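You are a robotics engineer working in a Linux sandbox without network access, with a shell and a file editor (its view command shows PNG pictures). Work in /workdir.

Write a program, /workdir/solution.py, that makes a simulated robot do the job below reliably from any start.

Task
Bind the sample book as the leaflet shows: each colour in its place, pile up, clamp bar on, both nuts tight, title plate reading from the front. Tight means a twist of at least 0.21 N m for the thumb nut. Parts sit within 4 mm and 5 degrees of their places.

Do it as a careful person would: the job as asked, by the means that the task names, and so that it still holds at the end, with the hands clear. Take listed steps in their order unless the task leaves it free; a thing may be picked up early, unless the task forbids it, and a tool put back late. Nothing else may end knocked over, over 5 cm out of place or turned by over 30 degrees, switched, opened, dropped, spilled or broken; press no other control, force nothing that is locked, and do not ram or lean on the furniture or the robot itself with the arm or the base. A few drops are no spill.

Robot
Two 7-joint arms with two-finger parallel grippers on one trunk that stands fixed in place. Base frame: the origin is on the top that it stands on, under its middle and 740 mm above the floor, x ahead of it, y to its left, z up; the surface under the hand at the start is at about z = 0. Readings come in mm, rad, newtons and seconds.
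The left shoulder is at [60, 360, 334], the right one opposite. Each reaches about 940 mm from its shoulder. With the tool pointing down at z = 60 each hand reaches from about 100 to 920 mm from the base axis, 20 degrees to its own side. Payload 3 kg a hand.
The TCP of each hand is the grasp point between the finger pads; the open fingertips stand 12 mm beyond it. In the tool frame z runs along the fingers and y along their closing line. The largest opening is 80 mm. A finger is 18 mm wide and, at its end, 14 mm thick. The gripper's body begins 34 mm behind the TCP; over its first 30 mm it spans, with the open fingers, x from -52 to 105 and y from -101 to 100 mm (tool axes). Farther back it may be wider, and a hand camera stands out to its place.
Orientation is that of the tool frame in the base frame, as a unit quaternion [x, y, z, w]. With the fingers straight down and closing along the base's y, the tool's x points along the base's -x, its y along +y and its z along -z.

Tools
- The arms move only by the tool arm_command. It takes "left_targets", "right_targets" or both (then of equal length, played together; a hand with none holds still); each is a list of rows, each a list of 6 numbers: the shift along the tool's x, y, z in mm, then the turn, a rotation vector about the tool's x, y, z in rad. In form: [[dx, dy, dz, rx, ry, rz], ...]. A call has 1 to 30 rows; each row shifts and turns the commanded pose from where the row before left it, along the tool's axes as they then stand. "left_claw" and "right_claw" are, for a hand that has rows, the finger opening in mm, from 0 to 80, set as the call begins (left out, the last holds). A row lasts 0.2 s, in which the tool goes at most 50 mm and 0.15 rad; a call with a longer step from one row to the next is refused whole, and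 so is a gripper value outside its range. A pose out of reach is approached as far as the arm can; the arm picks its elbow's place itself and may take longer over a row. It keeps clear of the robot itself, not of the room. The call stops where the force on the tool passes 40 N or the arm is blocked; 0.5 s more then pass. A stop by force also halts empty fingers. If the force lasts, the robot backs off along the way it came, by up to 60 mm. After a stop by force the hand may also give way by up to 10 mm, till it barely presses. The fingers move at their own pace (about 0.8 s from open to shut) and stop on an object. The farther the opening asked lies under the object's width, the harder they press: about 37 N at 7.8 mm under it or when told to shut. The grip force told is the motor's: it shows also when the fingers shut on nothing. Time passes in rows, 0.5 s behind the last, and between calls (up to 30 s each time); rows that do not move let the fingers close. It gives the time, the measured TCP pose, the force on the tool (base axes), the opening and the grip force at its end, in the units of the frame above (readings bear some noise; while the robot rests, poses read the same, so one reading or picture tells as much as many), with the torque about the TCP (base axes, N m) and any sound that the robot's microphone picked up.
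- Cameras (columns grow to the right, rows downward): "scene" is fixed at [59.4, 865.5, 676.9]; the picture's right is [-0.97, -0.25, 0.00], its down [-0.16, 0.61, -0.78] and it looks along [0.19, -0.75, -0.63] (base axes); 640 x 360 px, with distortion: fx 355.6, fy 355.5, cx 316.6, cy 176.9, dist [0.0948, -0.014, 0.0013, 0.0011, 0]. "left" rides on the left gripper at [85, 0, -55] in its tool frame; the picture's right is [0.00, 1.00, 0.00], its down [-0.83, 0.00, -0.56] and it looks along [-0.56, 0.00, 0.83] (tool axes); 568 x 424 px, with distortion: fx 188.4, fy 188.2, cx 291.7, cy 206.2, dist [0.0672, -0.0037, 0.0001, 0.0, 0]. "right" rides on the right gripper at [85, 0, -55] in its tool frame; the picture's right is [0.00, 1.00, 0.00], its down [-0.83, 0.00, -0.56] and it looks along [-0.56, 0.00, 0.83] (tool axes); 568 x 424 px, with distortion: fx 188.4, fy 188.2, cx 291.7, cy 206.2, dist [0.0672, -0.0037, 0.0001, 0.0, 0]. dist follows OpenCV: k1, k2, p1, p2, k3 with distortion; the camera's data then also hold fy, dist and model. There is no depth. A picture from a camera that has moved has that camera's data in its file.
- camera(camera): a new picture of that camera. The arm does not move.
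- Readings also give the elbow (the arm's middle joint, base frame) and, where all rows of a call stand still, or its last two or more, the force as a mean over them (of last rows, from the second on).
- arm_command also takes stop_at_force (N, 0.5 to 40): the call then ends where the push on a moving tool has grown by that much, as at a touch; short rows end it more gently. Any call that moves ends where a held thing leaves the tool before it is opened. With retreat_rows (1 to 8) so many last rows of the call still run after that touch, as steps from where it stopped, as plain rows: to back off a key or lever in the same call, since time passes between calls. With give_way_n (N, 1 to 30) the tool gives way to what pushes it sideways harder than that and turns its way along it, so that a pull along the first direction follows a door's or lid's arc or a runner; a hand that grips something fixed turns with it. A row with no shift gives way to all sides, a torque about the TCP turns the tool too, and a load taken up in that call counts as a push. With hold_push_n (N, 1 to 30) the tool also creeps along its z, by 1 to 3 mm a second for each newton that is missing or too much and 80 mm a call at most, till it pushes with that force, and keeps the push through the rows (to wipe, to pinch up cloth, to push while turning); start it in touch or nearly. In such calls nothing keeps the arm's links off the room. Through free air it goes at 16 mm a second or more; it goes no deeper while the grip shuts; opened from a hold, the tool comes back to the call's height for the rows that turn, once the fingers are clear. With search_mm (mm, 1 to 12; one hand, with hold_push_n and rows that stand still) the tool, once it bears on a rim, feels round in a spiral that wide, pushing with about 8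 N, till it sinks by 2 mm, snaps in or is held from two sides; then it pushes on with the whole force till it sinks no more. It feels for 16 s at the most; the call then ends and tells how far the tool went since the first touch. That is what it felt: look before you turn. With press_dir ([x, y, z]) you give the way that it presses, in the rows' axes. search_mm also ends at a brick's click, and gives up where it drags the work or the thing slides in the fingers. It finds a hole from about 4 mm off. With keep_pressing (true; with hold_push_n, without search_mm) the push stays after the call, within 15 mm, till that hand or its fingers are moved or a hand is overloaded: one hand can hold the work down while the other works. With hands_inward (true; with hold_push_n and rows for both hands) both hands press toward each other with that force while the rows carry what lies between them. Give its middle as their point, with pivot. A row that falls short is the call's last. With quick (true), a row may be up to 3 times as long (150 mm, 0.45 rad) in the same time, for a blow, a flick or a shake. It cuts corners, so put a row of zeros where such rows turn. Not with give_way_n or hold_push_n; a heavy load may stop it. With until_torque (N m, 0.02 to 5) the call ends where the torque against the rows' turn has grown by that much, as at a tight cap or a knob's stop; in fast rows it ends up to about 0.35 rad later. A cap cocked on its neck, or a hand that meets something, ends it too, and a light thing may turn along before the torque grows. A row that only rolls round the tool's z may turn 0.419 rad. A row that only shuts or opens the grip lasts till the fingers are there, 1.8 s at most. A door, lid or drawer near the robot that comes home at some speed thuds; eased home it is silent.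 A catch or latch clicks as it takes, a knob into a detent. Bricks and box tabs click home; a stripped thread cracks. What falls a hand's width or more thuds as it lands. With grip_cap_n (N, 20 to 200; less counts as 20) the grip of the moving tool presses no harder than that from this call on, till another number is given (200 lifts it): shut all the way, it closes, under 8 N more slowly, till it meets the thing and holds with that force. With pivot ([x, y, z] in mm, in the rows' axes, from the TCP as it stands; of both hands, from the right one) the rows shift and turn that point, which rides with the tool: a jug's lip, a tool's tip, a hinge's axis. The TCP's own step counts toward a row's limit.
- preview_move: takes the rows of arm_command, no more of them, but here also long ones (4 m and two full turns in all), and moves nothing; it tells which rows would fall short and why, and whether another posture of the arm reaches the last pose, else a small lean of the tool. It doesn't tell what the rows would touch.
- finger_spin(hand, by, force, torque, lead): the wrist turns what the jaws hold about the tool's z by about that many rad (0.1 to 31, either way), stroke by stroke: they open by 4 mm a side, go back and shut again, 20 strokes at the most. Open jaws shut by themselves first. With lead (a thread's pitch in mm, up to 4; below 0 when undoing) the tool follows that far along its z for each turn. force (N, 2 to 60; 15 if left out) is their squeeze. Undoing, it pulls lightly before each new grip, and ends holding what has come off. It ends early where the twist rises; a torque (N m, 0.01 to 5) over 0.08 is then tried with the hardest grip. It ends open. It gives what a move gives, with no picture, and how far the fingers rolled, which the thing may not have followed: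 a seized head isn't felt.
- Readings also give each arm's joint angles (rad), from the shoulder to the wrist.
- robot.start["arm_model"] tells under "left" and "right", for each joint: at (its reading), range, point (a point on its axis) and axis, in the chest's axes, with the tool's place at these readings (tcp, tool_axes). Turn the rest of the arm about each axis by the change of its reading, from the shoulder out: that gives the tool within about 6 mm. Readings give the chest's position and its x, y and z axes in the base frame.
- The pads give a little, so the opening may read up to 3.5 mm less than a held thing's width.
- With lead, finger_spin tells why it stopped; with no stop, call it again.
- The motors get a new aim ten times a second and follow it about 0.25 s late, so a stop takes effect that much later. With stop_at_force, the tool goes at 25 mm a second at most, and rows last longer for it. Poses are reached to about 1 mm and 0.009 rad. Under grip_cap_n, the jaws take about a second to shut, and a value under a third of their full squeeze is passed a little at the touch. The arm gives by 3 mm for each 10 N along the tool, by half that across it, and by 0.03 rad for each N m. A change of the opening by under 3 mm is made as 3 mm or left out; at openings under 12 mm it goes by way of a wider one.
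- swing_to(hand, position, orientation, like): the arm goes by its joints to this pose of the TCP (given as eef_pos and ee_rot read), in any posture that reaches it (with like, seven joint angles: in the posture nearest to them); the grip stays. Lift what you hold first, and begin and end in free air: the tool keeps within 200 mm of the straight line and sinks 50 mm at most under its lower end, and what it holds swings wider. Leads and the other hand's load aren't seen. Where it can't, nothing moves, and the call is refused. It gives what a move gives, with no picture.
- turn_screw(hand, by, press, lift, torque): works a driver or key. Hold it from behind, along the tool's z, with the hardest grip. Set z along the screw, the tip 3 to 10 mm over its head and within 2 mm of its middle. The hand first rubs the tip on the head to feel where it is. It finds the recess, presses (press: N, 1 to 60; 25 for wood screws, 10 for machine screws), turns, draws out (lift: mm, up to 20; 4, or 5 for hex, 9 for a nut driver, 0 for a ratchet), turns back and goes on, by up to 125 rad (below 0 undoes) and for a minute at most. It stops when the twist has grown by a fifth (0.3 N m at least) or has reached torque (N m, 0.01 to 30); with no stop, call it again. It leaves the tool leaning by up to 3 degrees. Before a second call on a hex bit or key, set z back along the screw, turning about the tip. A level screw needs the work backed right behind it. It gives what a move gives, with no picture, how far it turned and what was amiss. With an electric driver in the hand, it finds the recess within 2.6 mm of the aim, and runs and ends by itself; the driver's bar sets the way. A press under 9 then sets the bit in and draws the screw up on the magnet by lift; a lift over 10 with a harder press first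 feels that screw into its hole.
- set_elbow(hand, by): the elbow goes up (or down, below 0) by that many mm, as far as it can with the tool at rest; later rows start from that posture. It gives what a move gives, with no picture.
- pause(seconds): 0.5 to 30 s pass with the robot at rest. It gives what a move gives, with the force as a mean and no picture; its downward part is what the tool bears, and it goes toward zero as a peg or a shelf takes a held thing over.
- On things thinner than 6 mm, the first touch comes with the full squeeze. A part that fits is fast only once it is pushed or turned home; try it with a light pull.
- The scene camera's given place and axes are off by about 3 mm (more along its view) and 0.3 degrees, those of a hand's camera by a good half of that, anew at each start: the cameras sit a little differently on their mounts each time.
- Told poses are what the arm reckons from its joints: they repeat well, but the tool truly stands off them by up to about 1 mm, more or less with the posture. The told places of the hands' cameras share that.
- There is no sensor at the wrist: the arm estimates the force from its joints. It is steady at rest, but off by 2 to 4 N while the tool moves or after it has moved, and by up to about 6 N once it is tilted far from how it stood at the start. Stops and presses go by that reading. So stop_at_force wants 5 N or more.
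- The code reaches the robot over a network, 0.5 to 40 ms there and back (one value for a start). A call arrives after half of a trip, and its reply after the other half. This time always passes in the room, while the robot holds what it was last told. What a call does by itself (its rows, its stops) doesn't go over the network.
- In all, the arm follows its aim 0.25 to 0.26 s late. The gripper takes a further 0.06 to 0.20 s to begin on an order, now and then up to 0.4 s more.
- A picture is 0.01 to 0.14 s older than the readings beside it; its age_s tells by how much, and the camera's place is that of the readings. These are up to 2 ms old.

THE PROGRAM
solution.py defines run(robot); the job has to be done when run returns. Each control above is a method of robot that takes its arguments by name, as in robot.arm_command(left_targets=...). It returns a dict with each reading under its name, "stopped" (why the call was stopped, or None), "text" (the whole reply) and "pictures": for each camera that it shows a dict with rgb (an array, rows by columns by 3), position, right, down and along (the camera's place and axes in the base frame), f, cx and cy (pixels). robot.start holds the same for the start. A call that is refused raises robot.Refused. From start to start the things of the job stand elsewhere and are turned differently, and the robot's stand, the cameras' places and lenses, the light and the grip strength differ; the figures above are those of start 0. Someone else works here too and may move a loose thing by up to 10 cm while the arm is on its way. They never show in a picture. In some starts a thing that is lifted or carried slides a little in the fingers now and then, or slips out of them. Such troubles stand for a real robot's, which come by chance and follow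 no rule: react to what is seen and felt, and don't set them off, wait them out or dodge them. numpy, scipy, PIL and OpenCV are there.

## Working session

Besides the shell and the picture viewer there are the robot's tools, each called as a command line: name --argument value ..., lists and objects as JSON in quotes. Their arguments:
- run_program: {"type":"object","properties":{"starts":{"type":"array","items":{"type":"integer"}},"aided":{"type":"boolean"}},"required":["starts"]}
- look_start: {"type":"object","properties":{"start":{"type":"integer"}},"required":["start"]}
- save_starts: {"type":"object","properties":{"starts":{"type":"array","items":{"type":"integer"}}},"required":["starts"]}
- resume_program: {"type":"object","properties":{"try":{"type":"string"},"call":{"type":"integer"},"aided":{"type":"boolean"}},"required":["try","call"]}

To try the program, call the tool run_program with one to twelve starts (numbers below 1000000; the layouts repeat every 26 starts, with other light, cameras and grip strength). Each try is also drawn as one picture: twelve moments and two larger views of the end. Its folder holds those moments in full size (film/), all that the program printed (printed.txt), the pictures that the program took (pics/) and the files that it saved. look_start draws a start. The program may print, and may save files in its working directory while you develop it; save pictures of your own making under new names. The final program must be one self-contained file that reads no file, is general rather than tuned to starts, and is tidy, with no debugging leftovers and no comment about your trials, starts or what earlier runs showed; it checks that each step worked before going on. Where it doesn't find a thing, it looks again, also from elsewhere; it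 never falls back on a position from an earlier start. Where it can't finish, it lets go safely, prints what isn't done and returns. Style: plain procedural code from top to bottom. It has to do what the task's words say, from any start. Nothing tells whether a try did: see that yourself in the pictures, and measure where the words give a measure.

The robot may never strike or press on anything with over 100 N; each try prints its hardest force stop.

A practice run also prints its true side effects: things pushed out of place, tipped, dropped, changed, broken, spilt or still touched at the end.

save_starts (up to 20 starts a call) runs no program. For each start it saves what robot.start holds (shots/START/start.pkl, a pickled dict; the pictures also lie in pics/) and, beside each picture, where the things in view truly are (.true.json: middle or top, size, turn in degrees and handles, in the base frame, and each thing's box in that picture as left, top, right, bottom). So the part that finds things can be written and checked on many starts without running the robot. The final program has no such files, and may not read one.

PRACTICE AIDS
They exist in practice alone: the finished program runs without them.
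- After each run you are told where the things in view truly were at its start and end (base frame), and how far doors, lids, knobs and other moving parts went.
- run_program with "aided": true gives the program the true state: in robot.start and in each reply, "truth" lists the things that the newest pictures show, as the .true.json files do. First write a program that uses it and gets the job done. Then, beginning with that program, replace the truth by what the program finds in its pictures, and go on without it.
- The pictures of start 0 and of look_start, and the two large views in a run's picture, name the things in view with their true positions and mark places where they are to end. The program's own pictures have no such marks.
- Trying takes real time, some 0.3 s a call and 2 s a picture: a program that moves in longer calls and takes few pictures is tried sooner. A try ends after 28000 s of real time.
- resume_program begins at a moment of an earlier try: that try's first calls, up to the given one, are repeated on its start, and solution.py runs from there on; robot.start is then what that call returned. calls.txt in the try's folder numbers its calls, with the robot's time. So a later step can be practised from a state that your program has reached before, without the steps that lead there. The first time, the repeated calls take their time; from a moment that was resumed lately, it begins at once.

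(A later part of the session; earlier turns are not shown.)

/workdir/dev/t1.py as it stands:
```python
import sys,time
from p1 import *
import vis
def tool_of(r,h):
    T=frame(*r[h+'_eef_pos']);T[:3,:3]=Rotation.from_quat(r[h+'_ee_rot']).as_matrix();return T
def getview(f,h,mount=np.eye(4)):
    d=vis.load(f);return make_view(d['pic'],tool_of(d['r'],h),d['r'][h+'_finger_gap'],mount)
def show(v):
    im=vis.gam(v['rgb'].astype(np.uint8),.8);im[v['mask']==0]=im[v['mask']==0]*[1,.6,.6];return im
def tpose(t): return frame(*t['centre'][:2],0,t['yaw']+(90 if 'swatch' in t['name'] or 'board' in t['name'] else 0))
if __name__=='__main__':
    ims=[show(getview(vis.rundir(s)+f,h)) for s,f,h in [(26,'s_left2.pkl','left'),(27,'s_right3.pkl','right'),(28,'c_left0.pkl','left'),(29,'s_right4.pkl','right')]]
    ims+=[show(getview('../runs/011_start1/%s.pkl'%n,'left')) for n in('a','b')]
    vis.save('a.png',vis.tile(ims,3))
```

```bash
cd /workdir; sed -n 1,520p dev/p2.py
```

```text
# ---------------------------------------------------------------- room to move

# The hand without its fingers: body, side box, camera, wrist. Each is x0, x1, y0, y1, z0, z1 in the tool frame.
HAND_BOXES = [(-30, 30, -101, 101, -115, -34), (-52, -30, -20, 20, -90, -50), (30, 112, -20, 20, -100, -50),
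              (-65, 65, -65, 65, -260, -115)]
PATIENCE = 700          # seconds that one part may take
LEANS = (0, 8, 15, -8, -15, -22, 23, 30, 40, -26, 47)       # the last two only to turn a nut over
BACK_OFF = 70           # a grip begins and ends this far back along the fingers


def place_of(job, name):
    return job["board"] @ frame(*PARTS[name]["place"])


def top_points(part, pose):
    """Points on a part's top, as rows of x, y, z and a radius of nought."""
    length, width, height = part["size"]
    if part["kind"] == "nut":
        points = np.vstack([ring(14, 12) + [0, 0, height], ring(14, 12) + [0, 0, 5], ring(7, 6)])
    else:
        points = lattice(np.linspace(-length / 2, length / 2, length // 9 + 1),
                         np.linspace(-width / 2, width / 2, width // 9 + 1), (height,))
    return np.column_stack([moved(pose, points), np.zeros(len(points))])


def obstacles(job, without=None):
    """Everything that a hand must keep off, as balls: rows of x, y, z and radius."""
    def balls(points, radius):
        return np.column_stack([points, np.full(len(points), radius)])

    heights = np.arange(0, 420, 15)
    found = [balls(lattice((60,), (-360, 360), heights), 101), balls(lattice((0,), (0,), heights), 33)]
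    if job["board"] is not None:
        posts = [(POST_X, y, z) for y, tip in POSTS for z in np.arange(tip - 3, 10, -6)]
        found += [top_points(BOARD, job["board"]), balls(moved(job["board"], posts), 3)]
    if job["leaflet"] is not None:
        face = np.array([LEAFLET_UP * up + [0, y, 0] for up in np.arange(0, 298, 16.5) for y in range(-210, 211, 15)])
        stand = [(x, y, z) for x, y, z in lattice(range(0, 194, 16), (-210, 210), range(0, 266, 16)) if x > z * 0.51]
        found.append(balls(moved(job["leaflet"], np.vstack([face, stand])), 4))
    found += [top_points(PARTS[name], pose) for name, pose in {**job["loose"], **job["placed"]}.items() if name != without]
    return np.vstack(found)


def distance_to_boxes(pose, boxes, balls):
    boxes, local = np.array(boxes, float), (balls[:, :3] - pose[:3, 3]) @ pose[:3, :3]
    out = np.maximum(boxes[:, None, ::2] - local, local - boxes[:, None, 1::2])
    return (np.linalg.norm(np.maximum(out, 0), axis=2) + np.minimum(out.max(2), 0) - balls[:, 3]).min(initial=99)


def wrist_of(hand, tool):
    """Where the wrist is with the elbow up."""
    along = tool[:3, 2]
    flange = tool[:3, 3] - 207 * along
    outward = flange - SHOULDER[hand]
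    outward -= (outward @ along) * along
    return flange - 88 * outward / np.linalg.norm(outward)


def to_polar(hand, tool):
    """A tool pose about its own shoulder: radius, bearing, height, turn of the wrist, lean."""
    x, y = tool[:2, 3] - SHOULDER[hand][:2]
    bearing = np.degrees(np.arctan2(y, x))
    turn = wrap(yaw_of(tool) - bearing, -180 - 45 * SIDE[hand])
    return np.array([np.hypot(x, y), bearing, tool[2, 3], turn, np.degrees(np.arctan2(tool[2, 0], -tool[2, 2]))])


def from_polar(hand, polar):
    radius, bearing, height, turn, lean = polar
    x, y, _ = SHOULDER[hand] + moved(frame(yaw=bearing), [radius, 0, 0])
    return tool_pose((x, y, height), bearing + turn, lean)


def in_reach(hand, tool, slack=0):
    stretch = np.linalg.norm(wrist_of(hand, tool) - SHOULDER[hand])
    turn = to_polar(hand, tool)[3] * SIDE[hand]
    x, y, _ = tool[:3, 3] - 207 * tool[:3, 2]
    through_trunk = x < 40 - slack and y * SIDE[hand] < 0
    return 213 - slack < stretch < 700 + slack and -195 - slack < turn < 105 + slack and not through_trunk


def clearance(job, hand, tool, gap, balls, load=None):
    """The least room between the hand, its forearm or its load and the things around.
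    load is a part and its pose in the tool frame."""
    boxes = HAND_BOXES + [(*box[:5], min(box[5], 8.5)) for box in finger_boxes(gap)]     # the tips may come near a surface
    near = balls[np.linalg.norm(balls[:, :3] - moved(tool, [0, 0, -100]), axis=1) < 200 + balls[:, 3]]
    corners = moved(tool, np.vstack([box_corners(box) for box in HAND_BOXES]))
    room = min(distance_to_boxes(tool, boxes, near), corners[:, 2].min())
    if load is not None:
        slim = np.column_stack([near[:, :3], near[:, 3].clip(0, 70)])
        room = min(room, distance_to_boxes(tool @ load[1], [part_box(load[0])], slim))
        corners = np.vstack([corners, moved(tool @ load[1], box_corners(part_box(load[0])))])
    if job["table"] is not None:
        low = corners[corners[:, 2] < 280]
        room = min(room, job["table"][0] + 405 - corners[:, 0].max(), 690 - np.abs(low[:, 1] - job["table"][1]).max(initial=0))
    wrist = wrist_of(hand, tool)
    half = np.linalg.norm(wrist - SHOULDER[hand]) / 2
    elbow = (wrist + SHOULDER[hand]) / 2 + [0, 0, np.sqrt(max(355 ** 2 - half ** 2, 0))]
    tall = balls[(balls[:, 2] > 100) & (balls[:, 3] < 10), :3]
    for share in (0, 0.2, 0.4):
        room = min(room, np.linalg.norm(tall - wrist - share * (elbow - wrist), axis=1).min(initial=999) - 75)
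    return room


# ---------------------------------------------------------------- moving

def tool_now(job, hand):
    pose = frame(*job["reading"][hand + "_eef_pos"])
    pose[:3, :3] = Rotation.from_quat(job["reading"][hand + "_ee_rot"]).as_matrix()
    return pose


def gap_now(job, hand):
    return job["reading"][hand + "_finger_gap"]


def rows_through(poses, pace, turn=0.14):
    rows = []
    for start, end in zip(poses, poses[1:]):
        shift = start[:3, :3].T @ (end[:3, 3] - start[:3, 3])
        spin = Rotation.from_matrix(start[:3, :3].T @ end[:3, :3]).as_rotvec()
        count = int(np.ceil(max(1, np.linalg.norm(shift) / pace, np.linalg.norm(spin) / turn)))
        for k in range(count):
            step = Rotation.from_rotvec(-spin * k / count).apply(shift / count)
            rows.append([float(value) for value in (*step, *spin / count)])
    return rows


def close_by(one, two):
    return np.linalg.norm((one - two)[:3, 3]) < 8 and np.abs(one - two)[:3, :3].max() < 0.1


def command(job, hand, rows, **options):
    """Play rows; False if the arm was stopped or fell short on the way."""
    for first in range(0, len(rows), 30):
        aim = tool_now(job, hand)
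        for row in rows[first:first + 30]:
            aim = aim @ nudge([*row[:3], *np.degrees(row[3:])])
        try:
            job["reading"] = job["robot"].arm_command(**{hand + "_targets": rows[first:first + 30]}, **options)
        except job["robot"].Refused:
            return False
        if job["reading"]["stopped"] or not close_by(tool_now(job, hand), aim):
            return False
    return True


def move(job, hand, poses, pace=45.0, **options):
    """Go through the poses in straight lines, pace mm in each row."""
    return command(job, hand, rows_through([tool_now(job, hand), *poses], pace), **options)


def shift(job, hand, by, pace=20.0, **options):
    return move(job, hand, [frame(*by) @ tool_now(job, hand)], pace, **options)


def settle(job, hand, goal):
    """Go to a nearby pose and take out what the arm falls short by."""
    for _ in range(4):
        if not move(job, hand, [goal], 15):
            return False
        left = inverse(goal) @ tool_now(job, hand)
        if np.linalg.norm(moved(left, ring(40, 4))[:, :2] - ring(40, 4)[:, :2], axis=1).max() < 0.55:
            break
    return True


def set_fingers(job, hand, gap):
    command(job, hand, [[0.0] * 6], **{hand + "_claw": float(np.clip(gap, 0, 80))})


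def arm_can(job, hand, poses):
    """Whether the arm itself can go through these poses from where it is."""
    rows = rows_through([tool_now(job, hand), *poses], 4000, 7)
    try:
        return "every row is in reach" in job["robot"].preview_move(**{hand + "_targets": rows})["text"]
    except job["robot"].Refused:
        return False


def sweep(hand, corners):
    """Poses a row apart along a chain of polar poses."""
    poses = []
    for start, end in zip(corners, corners[1:]):
        step = end - start
        length = np.linalg.norm([step[0], step[2], np.radians(step[1]) * max(start[0], end[0])])
        count = int(np.ceil(max(length / 40, np.hypot(step[1] + step[3], step[4]) / 7.5)))
        poses += [from_polar(hand, start + step * k / count) for k in range(1, count + 1)]
    return poses


def way_out(hand, end, floor, inner, outer, stretch):
    """Polar poses from one end of a route up to the height floor and in between two radii. An end beside the trunk
    is left toward the front: upright through the gap at the arm's own side, and stretched at the far side,
    since the elbow then swings out the right way."""
    radius, bearing, height, turn, lean = end
    front, beside_trunk = -58 * SIDE[hand], bearing * SIDE[hand] < -68
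    if beside_trunk and stretch and radius < 300:
        past = bearing - 12 * SIDE[hand]
        return [end, (245, past, 330, turn, lean), (245, past, 330, 0, 0), (245, front, 330, 0, 0), (380, front / 2, 330, 0, 0)]
    bends = [(np.clip(radius, inner, outer), bearing)]
    if beside_trunk and stretch:
        bends = [(radius, bearing), (max(radius, 570), front), (np.clip(radius, inner, outer), front)]
    return [end] + [(*bend, max(height, floor), turn, lean) for bend in bends]


def routes(hand, start, goal):
    """Chains of polar poses from start to goal, the lowest first."""
    beside_trunk = min(start[1] * SIDE[hand], goal[1] * SIDE[hand]) < -68
    for stretch in (True, False) if beside_trunk else (False,):
        for bounds in ((0, 0, 999), (125, 0, 999), (125, 380, 999), (125, 380, 420), (200, 380, 420), (330, 330, 999), (330, 380, 420)):
            yield np.array(way_out(hand, start, *bounds, stretch) + way_out(hand, goal, *bounds, stretch)[::-1])


def travel(job, hand, goal, load=None, then=(), without=None):
    """Take the hand to a pose in free air by the lowest clear way, if it can go on from there through then.
    False if there is no such way or the arm was stopped."""
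    now, balls, gap = tool_now(job, hand), obstacles(job, without), gap_now(job, hand)
    room = min(12, clearance(job, hand, now, gap, balls, load) - 1, clearance(job, hand, goal, gap, balls, load) - 1)
    for corners in routes(hand, to_polar(hand, now), to_polar(hand, goal)):
        poses = sweep(hand, corners) + [goal]
        if (all(in_reach(hand, pose, 8) for pose in poses[2:])
                and all(clearance(job, hand, pose, gap, balls, load) >= room for pose in poses)
                and arm_can(job, hand, poses[::-(len(poses) // 24 + 1)][::-1] + list(then))):
            return move(job, hand, poses)
    return False


def park(job, hand):
    """Put an empty hand out of the way, high up at its own side, with the elbow up."""
    goal = from_polar(hand, (400, 62 * SIDE[hand], 340, 0, 0))
    if close_by(tool_now(job, hand), goal):
        return
    arrived = travel(job, hand, goal) or move(job, hand, [tool_now(job, hand) @ frame(z=-60)], 20) and travel(job, hand, goal)
    if arrived and job["reading"][hand + "_elbow"][2] < 600:
        with contextlib.suppress(job["robot"].Refused):
            job["reading"] = job["robot"].set_elbow(hand=hand, by=300)


def other(hand):
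    return "left" if hand == "right" else "right"


# ---------------------------------------------------------------- looking

SURVEY = ((400, 60, 340, 0, 35), (420, 22, 340, 0, 30), (500, 8, 350, 0, 8), (420, -22, 340, 0, 30), (420, -62, 340, 0, 30))
SECOND_SURVEY = ((380, 35, 330, -70, 25), (560, 25, 330, -90, 25), (520, -5, 330, -150, 30), (380, -5, 330, -70, 25),
                 (400, -45, 330, -120, 25), (480, -50, 330, 20, 10))
SURE = {"swatch": 1.05, "bar": 1.35, "nut": 1.35, "plate": 1.15, "board": 1.2}     # least trust for a finding to count


def look(job, hand):
    picture = job["robot"].camera(camera=hand)["pictures"][hand]
    return make_view(picture, tool_now(job, hand), gap_now(job, hand), job["mount"][hand])


def tour(job, stops):
    """Pictures from a row of high poses, by one hand after the other: a list of (hand, view)."""
    views = []
    for hand, side in SIDE.items():
        park(job, other(hand))
        for stop in stops:
            if travel(job, hand, from_polar(hand, np.array(stop) * [1, side, 1, side, 1])):
                views.append((hand, look(job, hand)))
    return views


def on_this_table(job, pose):
    return (np.abs(pose[:2, 3] - job["table"]) < (400, 600)).all()


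def on_table(view, pose):
    """A pose that is near the table, moved along the line of sight to lie flat on it."""
    eye = view["pose"][:3, 3]
    x, y, _ = eye + (pose[:3, 3] - eye) * eye[2] / (eye[2] - pose[2, 3])
    return frame(x, y, 0, yaw_of(pose))


def perches(job, view, nut):
    """The upright poses on the table or on the book in which a nut shows where this one does."""
    eye, middle = view["pose"][:3, 3], moved(nut, NUT_MIDDLE)
    tops = np.vstack([top_points(BOARD, job["board"])] + [top_points(PARTS[name], pose) for name, pose in job["placed"].items()])
    poses, gaps = [], []
    for floor in range(70):
        x, y, _ = eye + (middle - eye) * (eye[2] - floor - 7.5) / (eye[2] - middle[2])
        poses.append(frame(x, y, floor))
        gaps.append(abs(floor - tops[np.hypot(tops[:, 0] - x, tops[:, 1] - y) < 7, 2].max(initial=0)))
    return [pose for pose, gap in zip(poses, gaps) if gap <= max(min(gaps), 0.5)]


def spot_nuts(job, hand, view, ground, name):
    """Nuts in a view, whichever way up they lie. Where that is in doubt, upright and as last seen count for more."""
    found = []
    for score, guess in search(ground, PARTS[name], 4):
        for near in perches(job, view, guess) if score > 0.3 and on_this_table(job, guess) else ():
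            for agreed, pose in fit_nut(view, job["tint"][hand], near):
                as_before = any(np.linalg.norm((last - pose)[:3, 3]) < 12 and abs(tilt_of(last) - tilt_of(pose)) < 10
                                for last in job["loose"].values())
                if agreed > 0.65:
                    found.append((1 + agreed + 0.02 * (tilt_of(pose) < 1) + 0.05 * as_before, name, pose))
    return found


def spot(job, hand, view, names, centre=None):
    """What one view shows of the named parts that lie flat on the table: a list of (trust, name, pose)."""
    view = hide(view, leaflet_corners(job["leaflet"]))
    for name, pose in job["placed"].items():
        view = hide(view, moved(pose, box_corners(part_box(PARTS[name]))), 1)
    ground = ground_map(view, view["pose"][:3, 3] if centre is None else centre, job["tint"][hand])
    found = []
    for name in names:
        part = PARTS[name]
        if part["kind"] == "nut" and "clamp bar" in job["placed"]:      # no loose swatch is left to be taken for one
            found += spot_nuts(job, hand, view, ground, name)
            continue
        for score, pose in search(ground, part, 4 if part["kind"] == "nut" else 1):
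            if score > 0.5 and on_this_table(job, pose):
                pose, agreed = fit(view, part, pose, (5, 5, 2, 0.5, 0.5, 5))
                beside_board = (np.abs(moved(inverse(job["board"]), pose[:3, 3])) * 2 > BOARD["size"])[:2].any()
                if score * (1 + agreed) > SURE[part["kind"]] and abs(pose[2, 3]) < 4.5 and beside_board:
                    found.append((score * (1 + agreed), name, on_table(view, pose)))
    return found


def spot_askew(job, hand, view, name, centre):
    """As spot, for one part that may have fallen onto other things."""
    part, found = PARTS[name], []
    view = hide(view, leaflet_corners(job["leaflet"]))
    for twin, pose in {**job["loose"], **job["placed"]}.items():
        if twin != name and PARTS[twin]["kind"] == part["kind"] == "nut":
            view = hide(view, moved(pose, box_corners(part_box(part))), 1)
    ground = ground_map(view, centre, job["tint"][hand])
    for score, pose in search_askew(ground, part) + ([(0.7, job["loose"][name])] if name in job["loose"] else []):
        if score > 0.35 and on_this_table(job, pose):
            pose, agreed = fit(view, part, pose, (10, 10, 12, 6, 6, 6), (8, 5, 3, 1.5, 1.5))
            if agreed > 0.55 and pose[2, 3] > -4 and tilt_of(pose) < 50:
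                if part["kind"] == "nut":
                    pose = min(perches(job, view, pose), key=lambda near: abs(near[2, 3] - pose[2, 3]))
                if pose[2, 3] < 3 and tilt_of(pose) < 4:
                    pose = on_table(view, fit(view, part, on_table(view, pose), (5, 5, 0.5, 0.2, 0.2, 5))[0])
                found.append((0.5 * score + 1.2 * agreed, name, pose))
    return found + (spot_nuts(job, hand, view, ground, name) if part["kind"] == "nut" else [])


def record(job, findings):
    """Enter the most trusted finding of each part; the two nuts are alike, so each keeps to its nearest."""
    done = set()
    for _, name, pose in sorted(findings, key=lambda finding: -finding[0]):
        if PARTS[name]["kind"] == "nut":
            nuts = [nut for nut in PARTS if PARTS[nut]["kind"] == "nut" and nut not in job["placed"]]
            name = min(nuts, key=lambda nut: np.linalg.norm((job["loose"][nut] - pose)[:2, 3]) if nut in job["loose"] else 25)
        if name not in done:
            done.add(name)
            job["loose"][name] = pose
    return done


def wanted(job):
    return [name for name in PARTS if name not in job["placed"]]


def survey(job, views):
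    job["loose"] = {}
    record(job, [finding for hand, view in views for finding in spot(job, hand, view, wanted(job))])


def find_board(job, hand, view):
    """The board's pose in one view with the trust in it."""
    score, pose = search(ground_map(view, view["pose"][:2, 3], job["tint"][hand]), BOARD)[0]
    pose, agreed = fit(view, BOARD, pose, (8, 8, 2, 0.3, 0.3, 5))
    return score * (1 + agreed), pose


def get_bearings(job):
    """Raise the hands, find the board and the leaflet, calibrate both cameras and find the parts."""
    for hand in SIDE:
        x, _, z = tool_now(job, hand)[:3, 3]
        shift(job, hand, (0, 0, max(380 - z, 0)), 40)
        shift(job, hand, (min(520 - x, 0), 0, 0), 40)
        set_fingers(job, hand, 80)
    for hand in ("left", "right", "left"):
        park(job, hand)
    views = []
    for stops in (SURVEY, SECOND_SURVEY):
        views += tour(job, stops)
        job["tint"] = {hand: table_tint([view for seer, view in views if seer == hand]) for hand in SIDE}
        trust, board = max((find_board(job, hand, view) for hand, view in views), key=lambda finding: finding[0])
        job["leaflet"] = find_leaflet([view for _, view in views], board)
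        if trust > SURE["board"] and job["leaflet"] is not None:
            break
    else:
        return False
    job["board"], job["table"] = board, board[:2, 3].copy()
    for hand in ("right", "left"):
        park(job, other(hand))
        above, turned = to_polar(hand, tool_pose((*job["table"], 190), 0)), []
        for turn in (60, -30, -120):
            if travel(job, hand, from_polar(hand, (*above[:3], turn * SIDE[hand], 0))):
                turned.append(look(job, hand))
        if len(turned) < 2:
            return False
        job["mount"][hand], job["board"] = calibrate(turned, job["board"])
    survey(job, [(hand, dict(view, pose=view["told"] @ job["mount"][hand])) for hand, view in views])
    return True


def see(job, hand, name, centre):
    """Take a picture and enter what it shows. False if the named part is not among that."""
    view = look(job, hand)
    findings = spot(job, hand, view, wanted(job), centre)
    if name not in record(job, [finding for finding in findings if finding[0] > 1.55]):
        if name not in record(job, findings + spot_askew(job, hand, view, name, centre)):
            return False
    if PARTS[name]["kind"] == "plate":
        both_ways = [by_title(view, job["loose"][name] @ frame(yaw=turn)) for turn in (0, 180)]
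        job["loose"][name] = max(both_ways, key=lambda pose: lettering(view, pose))
    return True


def look_for(job, name):
    """Look for a part that is not where it was: from above its last place, over the board, then all over the table."""
    for last in (job["loose"].pop(name, job["board"]), job["board"]):
        hand = "left" if last[1, 3] > 0 else "right"
        park(job, other(hand))
        radius, bearing = to_polar(hand, last)[:2]
        for turn, height in ((0, 190), (-90, 190), (70, 200), (-160, 290)):
            polar = (np.clip(radius, 360, 520), bearing, height + max(360 - radius, 0) / 3, turn * SIDE[hand], 15)
            if travel(job, hand, from_polar(hand, polar)) and see(job, hand, name, last[:2, 3]):
                return True
    views = []
    for stops in (SURVEY, SECOND_SURVEY):
        views += tour(job, stops)
        survey(job, views)
        if name in job["loose"]:
            return True
    return False


# ---------------------------------------------------------------- choosing a grip

def grip_pose(part, along, turn, lean):
    """The tool's pose in a part's frame, with the fingertips just above its underside."""
    tips = 5.0 if part["kind"] == "plate" else 2.0
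    return tool_pose((along, 0, tips + 12 * np.cos(np.radians(lean)) + 9 * abs(np.sin(np.radians(lean)))), turn, lean)


def nut_grip(pose, turn, lean):
    """The tool's pose in a nut's frame, over the middle of its head however it lies."""
    x, y, z = moved(pose, NUT_HEAD)
    floor = pose[2, 3] - resting_nut(0, 0, 0, 0, tilt_of(pose))[2, 3]
    height = max(z + 5, floor + grip_pose(PARTS["first nut"], 0, 0, lean)[2, 3])
    return inverse(pose) @ tool_pose((x, y, height), yaw_of(pose) + turn, lean)


def tilt_left(grip):
    """How far a part in this grip is still tipped when the hand leans as far as it may over the table."""
    lean = wrap(np.degrees(np.arctan2(grip[2, 0], -grip[2, 2])), -170)
    return np.clip(lean, min(LEANS), max(LEANS)) - lean


def seat_for(job, name, hand, grip):
    """The pose in which this hand, with this grip, can set the part in its place; None if it cannot."""
    part, balls = PARTS[name], obstacles(job, name)
    if part["kind"] == "nut":
        upright = tilt_of(grip) > 176 and job["loose"][name][2, 3] < 2      # only on the table is that told for sure
        return place_of(job, name) @ frame(yaw=-yaw_of(grip)) if upright else None
    for turn in (0, 180) if part["kind"] == "bar" else (0,):
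        seat = place_of(job, name) @ frame(yaw=turn)
        poses = [frame(z=2) @ seat @ grip, frame(z=95 - seat[2, 3]) @ seat @ grip, viewing_pose(job, seat @ grip, seat)]
        if all(in_reach(hand, pose, -5) and clearance(job, hand, pose, part["size"][1] + 8, balls) > 0.3 for pose in poses):
            return seat
    return None


def viewing_pose(job, tool, seat):
    """The tool, turned as it will be at the seat, over the board where its camera sees all four edges."""
    pose = frame(z=98 - seat[2, 3]) @ tool
    camera = moved(pose, [85, 0, -55])
    ahead = pose[:3, :3] @ [-0.56, 0, 0.83]
    aim = camera + ahead * (camera[2] - BOARD_TOP) / -ahead[2]
    return frame(*(job["board"][:2, 3] - aim[:2])) @ pose


def strain(hand, tool):
    """A small cost for a far reach or a much turned wrist."""
    radius, _, _, turn, _ = to_polar(hand, tool)
    return max(radius - 450, 0) / 250 + abs(turn) / 250


def grips_in_reach(name, pose):
    """All the grips of a part at pose that an arm can reach, the best first: (cost, hand, grip)."""
    part = PARTS[name]
    if part["kind"] == "nut":
        turns = range(0, 360, 15 if abs(pose[2, 2]) > 0.99 else 180)
        ways = [(abs(lean) / 8, nut_grip(pose, turn, lean)) for turn in turns for lean in LEANS]
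        ways = [(cost + abs(tilt_left(grip)) / 2, grip) for cost, grip in ways]
    else:
        end = part["size"][0] / 2 - 11
        ways = [(abs(lean) / 8 + 3 * abs(along / end), grip_pose(part, along, turn, lean)) for turn, lean, along
                in itertools.product((0, 180), LEANS[:-2], [*np.linspace(-end, end, 9), -end - 7, end + 7])]
    options = [(cost + strain(hand, pose @ grip), hand, grip) for hand in SIDE for cost, grip in ways
               if in_reach(hand, pose @ grip) and in_reach(hand, pose @ grip @ frame(z=-BACK_OFF))]
    return sorted(options, key=lambda option: option[0])


def grips(job, name, pose):
    """Ways to take a part that lies at pose, the best first: (hand, grip, finger gap, None)."""
    width, balls, options = PARTS[name]["size"][1], obstacles(job, name), grips_in_reach(name, pose)
    for spare, room in ((20, 5), (12, 3), (7, 1.2)):
        for cost, hand, grip in options:
            if (cost < 2 or spare < 20) and all(
                    clearance(job, hand, pose @ grip @ frame(z=-back), width + spare, balls) > room for back in (0, 25, BACK_OFF)):
                yield hand, grip, width + spare, None


def elbow_room(job, name, pose, balls):
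    """How easy it is to take a part at pose: the room that its six freest grips leave, below nought if they are blocked."""
    rooms = [min(clearance(job, hand, pose @ grip, PARTS[name]["size"][1] + 12, balls), 8) - cost / 2
             for cost, hand, grip in grips_in_reach(name, pose)]
```

```bash
cd /workdir; sed -n 521,1006p dev/p2.py
```

```text
    return np.mean(sorted(rooms + [-99] * 6)[-6:])


def shoved(part, pose, contact, way, distance):
    """The poses, 5 mm apart, through which a part slides when a fingertip pushes its contact point along the way."""
    drag = (0.4 * np.hypot(*part["size"][:2])) ** 2
    arm, way, poses = np.array([-contact[1], contact[0]]), pose[:2, :2] @ way[:2], []
    for _ in range(distance // 5):
        slide = np.linalg.solve(np.eye(2) + np.outer(arm, arm) / drag, 5 * way @ pose[:2, :2])
        pose = pose @ frame(*slide, 0, np.degrees(arm @ slide / drag))
        poses.append(pose)
    return poses


def fingertip_poses(job, pose, contact, inward):
    """How the shut fingers, or one of the open ones, can stand beside a point of a part's side:
    (hand, tool in the part's frame, finger gap), the best first."""
    options, balls = [], obstacles(job)
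    for hand, turn, lean, finger in itertools.product(SIDE, range(0, 360, 30), (0, 15, 30, 40, -12, -22), (0, 1, -1)):
        ahead, aside = np.abs(inward @ frame(yaw=turn)[:3, :2])
        tip = contact - inward * (ahead * (9 + abs(lean) / 5) + aside * (7.5 if finger else 14.5) + 6) + [0, 0, 3 + abs(lean) / 7]
        touch, gap = tool_pose(tip, turn, lean) @ frame(0, 47 * finger, -12), 80 * abs(finger)
        if all(in_reach(hand, tool) and clearance(job, hand, tool, gap, balls) > 3
               for tool in (pose @ touch @ frame(z=-back) for back in (0, 25, BACK_OFF))):
            options.append((abs(lean) / 15 + (turn % 90 > 0) + gap / 30 + strain(hand, pose @ touch), hand, touch, gap))
    return [option[1:] for option in sorted(options, key=lambda option: option[0])]


def push_points(part):
    """Where a part can be pushed: the point of its side, the way into it, and the slants that a push may have."""
    half = np.array(part["size"]) / 2
    if part["kind"] == "nut":
        return [(-half[0] * inward, inward, (0,)) for inward in ring(1, 18)]
    return [(np.eye(3)[1 - axis] * share * (half[1 - axis] - 12) - np.eye(3)[axis] * sign * half[axis], np.eye(3)[axis] * sign, (0, 28, -28))
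            for axis, sign, share in itertools.product((0, 1), (1, -1), (0, 1, -1)) if share == 0 or half[1 - axis] > 20]


def shoves(job, name, pose):
    """Ways to push a part out of a tight spot, the most helpful first: (hand, tool in the part's frame, finger gap, stroke)."""
    part, balls, options = PARTS[name], obstacles(job, name), []
    slim, box = np.column_stack([balls[:, :3], balls[:, 3].clip(0, 85)]), [(*part_box(part)[:4], 3, 40)]
    room = min(distance_to_boxes(pose, box, slim) - 1, 3)
    for contact, inward, slants in push_points(part):
        stances = fingertip_poses(job, pose, contact, inward)
        for slant, distance in itertools.product(slants, (25, 50, 80)):
            stroke = moved(frame(yaw=slant), inward) * (distance + 6)
            path = shoved(part, pose, contact, stroke / (distance + 6), distance)
            if (any(distance_to_boxes(each, box, slim) < room for each in path) or path[-1][0, 3] < min(pose[0, 3], 120)
                    or (np.abs(path[-1][:2, 3] - job["table"]) > (340, 540)).any()):
                continue
            able = list(itertools.islice(((hand, touch, gap, stroke) for hand, touch, gap in stances if all(
                in_reach(hand, tool) and clearance(job, hand, tool, gap, balls) > 3 for tool in
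                (pose @ frame(*stroke * far) @ touch @ frame(z=-back) for far in (1, 0.5) for back in (0, BACK_OFF)))), 3))
            if able:
                ease = elbow_room(job, name, path[-1], balls) + elbow_room(job, name, path[len(path) * 2 // 3], balls)
                options.append((distance / 80 + abs(slant) / 14 + able[0][2] / 40 - ease, able))
    for _, able in sorted(options, key=lambda option: option[0]):
        yield from able


def free_spots(job, name, hand, grip):
    """Poses on the bare table, the nearest first, where this hand can lay the part down and then take it well."""
    part, balls = PARTS[name], obstacles(job, name)
    here = tool_now(job, hand) @ inverse(grip)
    spots = [moved(frame(*SHOULDER[hand][:2], 0, bearing), [radius, 0, 0])
             for radius in range(330, 600, 35) for bearing in range(-75, 76, 6)]
    rest, level = frame(), grip_pose(part, 0, yaw_of(grip), 0)
    if part["kind"] == "nut":
        rest = resting_nut(0, 0, 0, yaw_of(grip), tilt_left(grip)) @ frame(yaw=-yaw_of(grip))
        tips = moved(rest @ grip, lattice((-9, 9), (0,), (12,)))[:, 2].min()
        rest = frame(z=max(3 - tips, 0)) @ rest
    for x, y, _ in sorted(spots, key=lambda point: np.linalg.norm(point[:2] - here[:2, 3])):
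        for turn in (0, 45, -45, 90, -90) if abs(y - job["table"][1]) < 500 else ():
            pose = frame(x, y, 0, yaw_of(tool_now(job, hand)) - yaw_of(grip) + turn)
            if distance_to_boxes(pose, [(*part_box(part)[:5], 90)], balls) > 28 and all(
                    in_reach(hand, tool, -10) and clearance(job, hand, tool, 80, balls) > 6
                    for each in (rest @ grip, level) for tool in (pose @ each, pose @ each @ frame(z=-BACK_OFF))):
                if part["kind"] == "nut" or any(seat_for(job, name, *plan[:2]) is not None for plan in itertools.islice(grips(job, name, pose), 10)):
                    yield pose @ rest


# ---------------------------------------------------------------- taking and laying down

def holds(job, hand, name):
    """Whether the fingers stand as far apart as this part is wide; a nut may be held any way round."""
    width = PARTS[name]["size"][1]
    return (8 if PARTS[name]["kind"] == "nut" else width - 4) < gap_now(job, hand) < width + 3


def reach_for(job, name, hemmed_in):
    """Bring a hand to where a grip of the part begins. Grips that can go straight to the seat come first,
    then any grip, then a shove; none is tried more than twice. Returns that plan, or None."""
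    pose = job["loose"][name]
    direct = (plan for plan in grips(job, name, pose) if seat_for(job, name, *plan[:2]) is not None)
    choices = [direct, grips(job, name, pose), shoves(job, name, pose)]
    for plans in choices[::-1] if hemmed_in else choices:
        fresh = (plan for plan in plans if sum(close_by(pose @ plan[1], tool) for tool in job["tried"]) < 2)
        for hand, grip, gap, stroke in itertools.islice(fresh, 25):
            park(job, other(hand))
            onward = [pose @ grip] + ([] if stroke is None else [pose @ frame(*stroke) @ grip])
            if travel(job, hand, pose @ grip @ frame(z=-BACK_OFF), then=onward):
                job["tried"].append(pose @ grip)
                return hand, grip, gap, stroke
    return None


def turned_like(name, pose, planned):
    """The pose of a nut or the bar, which are the same when turned, nearest to the planned one."""
    if PARTS[name]["kind"] == "nut" and pose[:3, 2] @ planned[:3, 2] > 0.96:
        return frame(*moved(pose, NUT_MIDDLE) - moved(planned, NUT_MIDDLE)) @ planned
    if PARTS[name]["kind"] == "bar":
        return pose @ frame(yaw=180 * round(wrap(yaw_of(planned) - yaw_of(pose)) / 180))
    return pose


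def in_place(job, name, pose):
    """Whether a part at this pose is in its place. For a nut it is enough to be on its post."""
    off = inverse(place_of(job, name)) @ turned_like(name, pose, place_of(job, name))
    if PARTS[name]["kind"] == "nut":
        return np.linalg.norm(off[:3, 3]) < 10
    return np.linalg.norm(off[:3, 3]) < (3 if PARTS[name]["kind"] == "plate" else 4.5) and tilt_of(off) < 3.5 and abs(yaw_of(off)) < 4


def upside_down(job, hand, tool, gap):
    """Pinch a nut near its top before the tool goes down to grip it: is the thin collar there?"""
    move(job, hand, [tool @ frame(z=-8.5)], 4, stop_at_force=7)
    set_fingers(job, hand, 0)
    collar = 8 < gap_now(job, hand) < 18
    set_fingers(job, hand, gap)
    return collar


def take(job, name):
    """Pick a loose part up. Returns the hand and its grip, or None if that failed."""
    misses_in_a_row = 0
    while job["reading"]["clock"] < job["deadline"] and not in_place(job, name, job["loose"][name]):
        planned = job["loose"][name]
        plan = reach_for(job, name, misses_in_a_row >= 2)
        if plan is None:
            job["tried"] = []
            for hand in SIDE:
                park(job, hand)
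            look_for(job, name)
            return None
        hand, grip, gap, stroke = plan
        if not see(job, hand, name, planned[:2, 3]):
            if not look_for(job, name):
                return None
            park(job, other(hand))
            if np.linalg.norm((job["loose"][name] - planned)[:3, 3]) > 5 or not travel(job, hand, planned @ grip @ frame(z=-BACK_OFF)):
                continue
        job["loose"][name] = pose = turned_like(name, job["loose"][name], planned)
        change, tool = inverse(planned) @ pose, pose @ grip
        if (np.linalg.norm(change[:3, 3]) > 8 or abs(yaw_of(change)) > 6 or tilt_of(change) > 8 or in_place(job, name, pose)
                or clearance(job, hand, tool, gap, obstacles(job, name)) < 0.5):
            continue
        set_fingers(job, hand, gap)
        arrived = move(job, hand, [tool @ frame(z=-BACK_OFF), tool @ frame(z=-28)], 20, stop_at_force=12) and settle(job, hand, tool @ frame(z=-22))
        if (arrived and stroke is None and PARTS[name]["kind"] == "nut" and seat_for(job, name, hand, grip) is not None
                and upside_down(job, hand, tool, gap)):
            job["loose"][name] = resting_nut(*pose[:3, 3], 0, 180)
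            let_go(job, hand, gap)
            continue
        arrived = arrived and move(job, hand, [tool], 4, stop_at_force=7)
        if arrived and stroke is None:
            set_fingers(job, hand, 0)
            if holds(job, hand, name):
                return lift(job, hand, name, pose)
        elif arrived:
            move(job, hand, [pose @ frame(*stroke) @ grip], 5, stop_at_force=12)
            shift(job, hand, -5 * pose[:3, :3] @ stroke / np.linalg.norm(stroke), 5)
        let_go(job, hand, gap)
        misses_in_a_row = misses_in_a_row + 1 if stroke is None else 0
        if not see(job, hand, name, pose[:2, 3]) and not look_for(job, name):
            return None
    return None


def lift(job, hand, name, pose):
    """Lift a gripped part from its pose, straight up if it lies on other things.
    Returns the hand and its grip, or None if the part fell."""
    tool = tool_now(job, hand)
    on_top = moved(pose, [0, 0, PARTS[name]["size"][2] / 2])[2] > 14
    move(job, hand, [frame(z=4) @ tool, frame(z=85) @ tool if on_top else tool @ frame(z=-BACK_OFF)], 15)
    if holds(job, hand, name):
        return hand, inverse(pose) @ tool
    look_below(job, hand, name)
    return None


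def look_below(job, hand, name):
    """Open a hand that has lost its part, and look for that below it."""
    job["loose"][name] = frame(*tool_now(job, hand)[:2, 3])
    let_go(job, hand, 80)
    look_for(job, name)


def let_go(job, hand, gap):
    """Open the fingers to the gap, draw back along them, and open wide."""
    set_fingers(job, hand, gap)
    move(job, hand, [tool_now(job, hand) @ frame(z=-BACK_OFF)], 15)
    set_fingers(job, hand, 80)


def lay_down(job, hand, name, grip):
    """Lay a held part on the bare table, or back where it came from, and see how it lies."""
    for pose in [*itertools.islice(free_spots(job, name, hand, grip), 12), job["loose"][name]]:
        if travel(job, hand, pose @ grip @ frame(z=-BACK_OFF), (PARTS[name], inverse(grip)), [pose @ grip], name):
            move(job, hand, [frame(z=20) @ pose @ grip], 15)
            move(job, hand, [frame(z=-2) @ pose @ grip], 3, stop_at_force=6)
        if pose is job["loose"][name] or tool_now(job, hand)[2, 3] < (pose @ grip)[2, 3] + 10 or not holds(job, hand, name):
            break
    job["loose"][name] = pose = tool_now(job, hand) @ inverse(grip)
    let_go(job, hand, PARTS[name]["size"][1] + 14)
    if not see(job, hand, name, pose[:2, 3]):
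        look_for(job, name)


# ---------------------------------------------------------------- setting parts in their places

def fit_board(job, view, guess, judge=min):
    """Bring the board's pose up to date from a view over it and a guess. False if its edges do not agree."""
    level = frame(*guess[:2, 3], 0, yaw_of(guess))
    for name in job["placed"]:
        view = hide(view, moved(level @ frame(*PARTS[name]["place"]), box_corners(part_box(PARTS[name]))), 2)
    board, agreed = fit(view, BOARD, level, (5, 5, 1.5, 0.12, 0.12, 3), judge=judge)
    if agreed < 0.7:
        return False
    job["board"] = board
    job["placed"] = {name: place_of(job, name) for name in job["placed"]}
    return True


def board_views(job, hand):
    """Views of the board from one side after another with an empty hand; each brings its pose up to date."""
    for yaw, height in ((0, 165), (-70, 165), (40, 165), (-30, 260)):
        if travel(job, hand, tool_pose((*job["board"][:2, 3], height), yaw * SIDE[hand])):
            view = look(job, hand)
            found = find_board(job, hand, view)[1]
            if any(fit_board(job, view, guess) for guess in (job["board"], found, found @ frame(-8), found @ frame(8))):
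                yield view


def fit_held(view, name, grip):
    """The pose of a held part, which may have slid or tipped in the fingers; None if it cannot be made out."""
    part, best = PARTS[name], (None, 0.5)
    spread, enough = ((1.5, 1.5, 3, 1, 1, 1), 0.6) if part["kind"] == "nut" else ((4, 1.5, 3, 0.5, 4, 1.5), 0.8)
    slips = lattice((0, 4, -4), (0, 4, 8), (0, 6, -6, 13, -13, 22, -22))
    for slide, sag, tip in slips[np.argsort(np.abs(slips) @ [1.5, 1, 1])]:
        guess = frame(z=-sag) @ view["tool"] @ nudge([slide, 0, 0, 0, tip, 0]) @ inverse(grip)
        pose, agreed = fit_closely(view, part, guess, spread)
        slid = np.linalg.norm(moved(pose, grip[:3, 3]) - view["tool"][:3, 3])
        best = max(best, (pose, agreed - 0.015 * slid), key=lambda entry: entry[1])
        if best[1] > enough:
            break
    return best[0]


def line_up(job, hand, name, grip):
    """Carry a part over the board and measure both in one picture. Returns the true grip and the seat, or None."""
    part = PARTS[name]
    seat = seat_for(job, name, hand, grip)
    if seat is None or not travel(job, hand, viewing_pose(job, seat @ grip, seat), (part, inverse(grip)), without=name):
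        return None
    view = look(job, hand)
    pose = fit_held(view, name, grip) if holds(job, hand, name) else None
    if pose is None or not fit_board(job, hide(view, moved(pose, box_corners(part_box(part))), 4), job["board"], max):
        return None         # the part may hide or shade the board's ends, so the sides alone will do
    if part["kind"] == "nut":
        pose = view["tool"] @ frame(*moved(inverse(view["tool"]), pose[:3, 3])) @ nudge([0, 0, 0, 0, 180, 0])
    grip = inverse(pose) @ view["tool"]
    seat = seat_for(job, name, hand, grip)
    return None if seat is None else (grip, seat)


def sink(job, hand, goal, depth, pace, force):
    """Go down to so many mm above a pose, or till something is in the way. Returns the height left."""
    move(job, hand, [frame(z=depth) @ goal], pace, stop_at_force=force)
    return (tool_now(job, hand) - goal)[2, 3]


TRIES = np.vstack([np.zeros((1, 3)), ring(1.4, 6)[[3, 0, 4, 1, 2, 5]], ring(2.7, 12)[[6, 0, 7, 1, 5, 11, 8, 2, 4, 10, 3, 9]]])


def feel_in(job, hand, name, grip, seat, top, through, turns=(0,)):
    """Dip a held part toward its seat at one spot after another, from above the height top, till it gets below
    the height through. Where it goes in part of the way, the further turns are tried. Returns the tool's goal, or None."""
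    for x, y, _ in TRIES:
        for turn in turns:
            aim = frame(x, y) @ seat @ frame(yaw=turn) @ grip
            if not settle(job, hand, frame(z=top + 5) @ aim) or not holds(job, hand, name):
                return None
            height = sink(job, hand, aim, through - 4, 2, 6)
            if height < through:
                return aim
            shift(job, hand, (0, 0, top + 5 - height), 5)
            if turn == 0 and height > top - 1.1:
                break
    return None


def thread_on(job, hand, name, grip, seat):
    """Lower a swatch or the bar over its posts. False if its holes did not find them."""
    tips = [job["board"][2, 3] + tip - seat[2, 3] for tip in sorted({tip for _, tip in POSTS})]
    aim = feel_in(job, hand, name, grip, seat, tips[1], tips[0] - 4)
    if aim is None:
        return False
    if any(sink(job, hand, aim, -2, 4, force) < 7 for force in (7, 12, 16)):
        return True
    move(job, hand, [frame(z=tips[1] + 5) @ aim], 5)
    return False


def set_on_post(job, hand, name, grip, seat):
    """Set a nut over the tip of its post, down to where the thread begins."""
    tip = job["board"][2, 3] + POST_TOP - seat[2, 3]
    return feel_in(job, hand, name, grip, seat, tip, tip - 4) is not None


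def set_in_pocket(job, hand, name, grip, seat):
    """Feel how high the plate stands on the pocket's rim, then find where it sinks in."""
    beside = frame(4) @ seat @ grip
    if not (move(job, hand, [frame(z=25) @ beside], 20) and settle(job, hand, frame(z=12) @ beside)):
        return False
    rim = sink(job, hand, beside, -1, 2, 6)
    shift(job, hand, (0, 0, 5), 5)
    if feel_in(job, hand, name, grip, seat, rim, rim - 3, (0, 1, -1)) is not None:
        return True
    shift(job, hand, (0, 0, 70))
    return False


def put_in(job, hand, name, grip):
    """Set a held part in its place. Returns its pose there, still in the fingers; or None, with the hand empty."""
    lower = {"nut": set_on_post, "plate": set_in_pocket}.get(PARTS[name]["kind"], thread_on)
    needs_new_grip = seat_for(job, name, hand, grip) is None
    for _ in range(3):
        lined = line_up(job, hand, name, grip)
        if lined is None:
            break
        grip, seat = lined
        if move(job, hand, [frame(z=92 - seat[2, 3]) @ seat @ grip], 25) and lower(job, hand, name, grip, seat):
            return tool_now(job, hand) @ inverse(grip)
        if not holds(job, hand, name):
            break
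    if not holds(job, hand, name):
        look_below(job, hand, name)
        return None
    lay_down(job, hand, name, grip)
    if not needs_new_grip:
        park(job, other(hand))
        next(board_views(job, hand), None)
    return None


def sits(job, hand, name):
    """Look, if need be from several sides, whether a part lies in its place."""
    for view in board_views(job, hand):
        pose, agreed = fit_closely(view, PARTS[name], place_of(job, name), (3, 3, 1, 1, 1, 2))
        if agreed > 0.55 and in_place(job, name, pose):
            return True
    return False


# ---------------------------------------------------------------- tightening

WOUND_BACK = {"left": 30, "right": 95}      # the wrist's turn where a stroke begins
FREE_RUN = 4.6 * 360                        # a nut takes more turning than this to reach the bar


def twist_now(job, hand):
    return job["reading"][hand + "_ft_torque"][2]


def stroke_start(hand, nut, above=0):
    """The tool round a nut on its post, with the wrist wound back."""
    return from_polar(hand, (*to_polar(hand, nut)[:2], BAR_SEAT + 30 + above, WOUND_BACK[hand], 0))


def stroke_so_far(job, hand):
    return WOUND_BACK[hand] - to_polar(hand, tool_now(job, hand))[3]


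def come_round(job, name):
    """Bring open fingers down round a nut that is on its post. Returns the hand, or None."""
    for hand in SIDE:
        park(job, other(hand))
        if travel(job, hand, stroke_start(hand, place_of(job, name), 40)):
            set_fingers(job, hand, 44)
            if shift(job, hand, (0, 0, -40), 5, stop_at_force=7):
                return hand
            let_go(job, hand, 44)
    return None


def draw_tight(job, hand, free):
    """Turn a nut on in small steps and read the twist, counted from free, which it reads while a nut runs freely.
    The readings are noisy, so they must pass the mark by more the fewer they are. A weak grip gives its most
    twist as it climbs from the flats of the head, which forces the fingers apart; that counts without a margin."""
    twists, gaps = [], []
    for _ in range(26):
        command(job, hand, [[0, 0, 0, 0, 0, 0.04]])
        twists.append(twist_now(job, hand) - free)
        gaps.append(gap_now(job, hand))
        if any(np.mean(twists[-count:]) > TIGHT + 0.2 / np.sqrt(count) for count in range(3, len(twists) + 1)):
            return True
        lowest = np.argmin(gaps)
        if gaps[-1] > gaps[lowest] + 1.3 and len(twists) > lowest + 4 and np.convolve(twists[lowest:], np.ones(4) / 4, "valid").max() > TIGHT:
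            return True
        if len(twists) > 6 and np.ptp(gaps) < 0.4 and np.mean(twists[-4:]) < 0.1:
            break
    return False


def tighten(job, hand, name, pose):
    """Run a nut down its thread, stroke by stroke, till it takes the twist. The hand bears down as it turns,
    so that the board stays put. False if the twist never came or the nut was not there."""
    start, free, most = stroke_start(hand, pose), [], job["turned"] + 11 * 360
    press, ease = [[0, 0, 2, 0, 0, 0]] * 2, [[0, 0, -4, 0, 0, 0]]
    while job["turned"] < most:
        set_fingers(job, hand, 40)
        command(job, hand, [[0, 0, 0, 0, 0, np.radians(stroke_so_far(job, hand)) / -12]] * 12)
        if not settle(job, hand, start) or np.linalg.norm((tool_now(job, hand) - start)[:2, 3]) > 1.5:
            return False
        set_fingers(job, hand, 0)
        if not holds(job, hand, name):
            return False
        if command(job, hand, press + [[0, 0, 0, 0, 0, 0.2]] * 12 + ease, until_torque=0.25):
            free.append(twist_now(job, hand))
        elif job["turned"] > FREE_RUN:
            command(job, hand, [[0, 0, (tool_now(job, hand) - start)[2, 3] / 2 + 2, 0, 0, 0]] * 2)
            tight = draw_tight(job, hand, np.median(free) if free else 0.05)
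            command(job, hand, ease)
            if tight:
                return True
        job["turned"] += max(stroke_so_far(job, hand), 40)
    return False


# ---------------------------------------------------------------- the job

def fit_part(job, name):
    """Take one part, set it in its place and see that it is there, and tight if it is a nut."""
    nut = PARTS[name]["kind"] == "nut"
    job.update(deadline=job["reading"]["clock"] + PATIENCE, tried=[], turned=0)
    while job["reading"]["clock"] < job["deadline"] and (name in job["loose"] or look_for(job, name)):
        if not in_place(job, name, job["loose"][name]):
            job["turned"] = 0
            hand, grip = take(job, name) or (None, None)
            pose = hand and put_in(job, hand, name, grip)
        elif nut:
            hand = come_round(job, name)
            pose = hand and place_of(job, name)
        else:
            return True
        if pose is None:
            continue
        job["loose"][name] = place_of(job, name)
        tight = nut and tighten(job, hand, name, pose)
        let_go(job, hand, PARTS[name]["size"][1] + 9)
        seen = sits(job, hand, name)
        if tight or seen and not nut:
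            return True
        if seen:
            job["loose"][name] = place_of(job, name)
        elif not look_for(job, name) and not nut:
            job["faults"].append(name + " went in by touch, but is not seen in its place")
            return True
    return False


def run(robot):
    job = dict(robot=robot, reading=robot.start, mount={hand: np.eye(4) for hand in SIDE}, tint={},
               board=None, leaflet=None, table=None, loose={}, placed={}, faults=[], tried=[], turned=0, deadline=0)
    if not get_bearings(job):
        print("Not done: the board or the leaflet was not found, so nothing is bound.")
        return
    for name in PARTS:
        if not fit_part(job, name):
            break
        job["loose"].pop(name, None)
        job["placed"][name] = place_of(job, name)
    for hand in SIDE:
        park(job, hand)
    faults = job["faults"] + [name + " is not in" for name in wanted(job)]
    print("Not done: " + "; ".join(faults) + "." if faults else "The sample book is bound.")
```

```bash
cd /workdir; sed -n 300,312p dev/p1.py; cat dev/t4.py; cat dev/vis.py | head -60; ls; ls tries 2>/dev/null | tail -20
```

```text
    lure = lure[::stride, ::stride]
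    rows, columns = np.unravel_index(np.argsort(-lure, None)[:400], lure.shape)
    anchors = ground["origin"] + np.column_stack([columns, rows]) * stride * ground["step"]
    yaws = {"nut": [0], "board": np.arange(-44, 45, 4), "bar": np.arange(0, 360, 2.5)}.get(part["kind"], np.arange(0, 360, 5))
    places = np.vstack([np.column_stack([anchors - moved(frame(yaw=yaw), points.mean(0))[:2],
                                         np.tile([0, yaw, 0, 0], (len(anchors), 1))]) for yaw in yaws])
    return groups, places, np.concatenate([match(ground, part, groups, some) for some in np.array_split(places, 4)])


def search(ground, part, count=1):
    """The best few places of a part that lies flat on the table, as (score, pose)."""
    groups, places, scores = scan(ground, part)
    steps = np.zeros((125, 6))
import sys,pickle
from p1 import *
import vis
from t1 import show,tool_of
def lv(run,n):
    d=pickle.load(open('../runs/%s/v%04d.pkl'%(run,n),'rb'));h=d['hand']
    return make_view(d['pic'],tool_of(d['r'],h),d['r'][h+'_finger_gap'],d['job']['mount'][h]),d
def draw(im,v,pts,col=(0,255,0),k=1):
    for u in project(v,pts): cv2.circle(im,(int(round((u[0]+.5)*k-.5)),int(round((u[1]+.5)*k-.5))),1,col,-1)
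if __name__=='__main__':
    run=sys.argv[1];ims=[]
    for n in sys.argv[2:]:
        v,d=lv(run,int(n));ims.append(show(v))
    vis.save('a.png',vis.tile(ims,2))
import numpy as np, cv2, pickle, json
def load(f):
    return pickle.load(open(f,'rb'))
def loadpng(f):
    p=json.load(open(f.replace('.png','.json')))
    p={k:(np.array(v) if isinstance(v,list) else v) for k,v in p.items()}
    p['rgb']=cv2.imread(f)[:,:,::-1].copy(); return p
def proj(p,X):
    X=np.asarray(X,float)
    d=X-p['position']
    z=d@p['along'];x=d@p['right']/z;y=d@p['down']/z
    k1,k2,p1,p2,k3=p['dist'];r2=x*x+y*y
    k=1+k1*r2+k2*r2*r2+k3*r2**3
    xd=x*k+2*p1*x*y+p2*(r2+2*x*x);yd=y*k+p1*(r2+2*y*y)+2*p2*x*y
    u=np.stack([p['f']*xd+p['cx'],p['fy']*yd+p['cy']],-1)
    u[(z<=0)|(r2>6)]=-1000
    return u
def rect(p,o,ex,ey,w,h,s):
    gx,gy=np.meshgrid(np.arange(int(w*s))/s,np.arange(int(h*s))/s)
    X=np.array(o,float)+gx[...,None]*np.array(ex)+gy[...,None]*np.array(ey)
    u=proj(p,X).astype(np.float32)
    return cv2.remap(p['rgb'],u[...,0],u[...,1],cv2.INTER_CUBIC)
def save(f,im): cv2.imwrite(f,np.ascontiguousarray(im[:,:,::-1]))
def tile(ims,n):
    h=max(i.shape[0] for i in ims);w=max(i.shape[1] for i in ims)
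    ims=[np.pad(i,((0,h-i.shape[0]),(0,w-i.shape[1]),(0,0))) for i in ims]
    while len(ims)%n: ims.append(ims[0]*0)
    return np.vstack([np.hstack(ims[i:i+n]) for i in range(0,len(ims),n)])
def grid(im,s,step=10,x0=0,y0=0,sx=1,sy=1,lab=2):
    im=im.copy();h,w=im.shape[:2];ov=im.copy()
    for k,i in enumerate(np.arange(0,w/s,step)):
        cv2.line(ov,(int(i*s),0),(int(i*s),h),(0,255,0),1)
        if k%lab==0: cv2.putText(im,str(int(x0+sx*i)),(int(i*s)+1,10),0,0.35,(255,255,0)); cv2.putText(ov,str(int(x0+sx*i)),(int(i*s)+1,10),0,0.35,(255,255,0))
    for k,i in enumerate(np.arange(0,h/s,step)):
        cv2.line(ov,(0,int(i*s)),(w,int(i*s)),(0,255,0),1)
        if k%lab==0: cv2.putText(im,str(int(y0+sy*i)),(1,int(i*s)+10),0,0.35,(255,255,0)); cv2.putText(ov,str(int(y0+sy*i)),(1,int(i*s)+10),0,0.35,(255,255,0))
    return cv2.addWeighted(im,0.8,ov,0.2,0)
def gam(im,g=0.6): return (255*(im/255.)**g).astype(np.uint8)
def top(p,xc,yc,w,h,z,s,step=10):
    im=rect(p,[xc+h/2,yc+w/2,z],[0,-1,0],[-1,0,0],w,h,s)
    return grid(gam(im),s,step,-w/2,h/2,1,-1)
import glob
def rundir(s): return sorted(glob.glob(f'/workdir/runs/00[789]_start{s}'))[0]+'/'
def truth(s): return json.load(open(rundir(s)+'truth.json'))
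def truth(s): return {k:t for k,t in json.load(open(rundir(s)+'truth.json')).items() if any(w in k for w in ['swatch','nut','bar','plate','board','leaflet'])}
dev
pics
runs
shots
solution.py
start0
```

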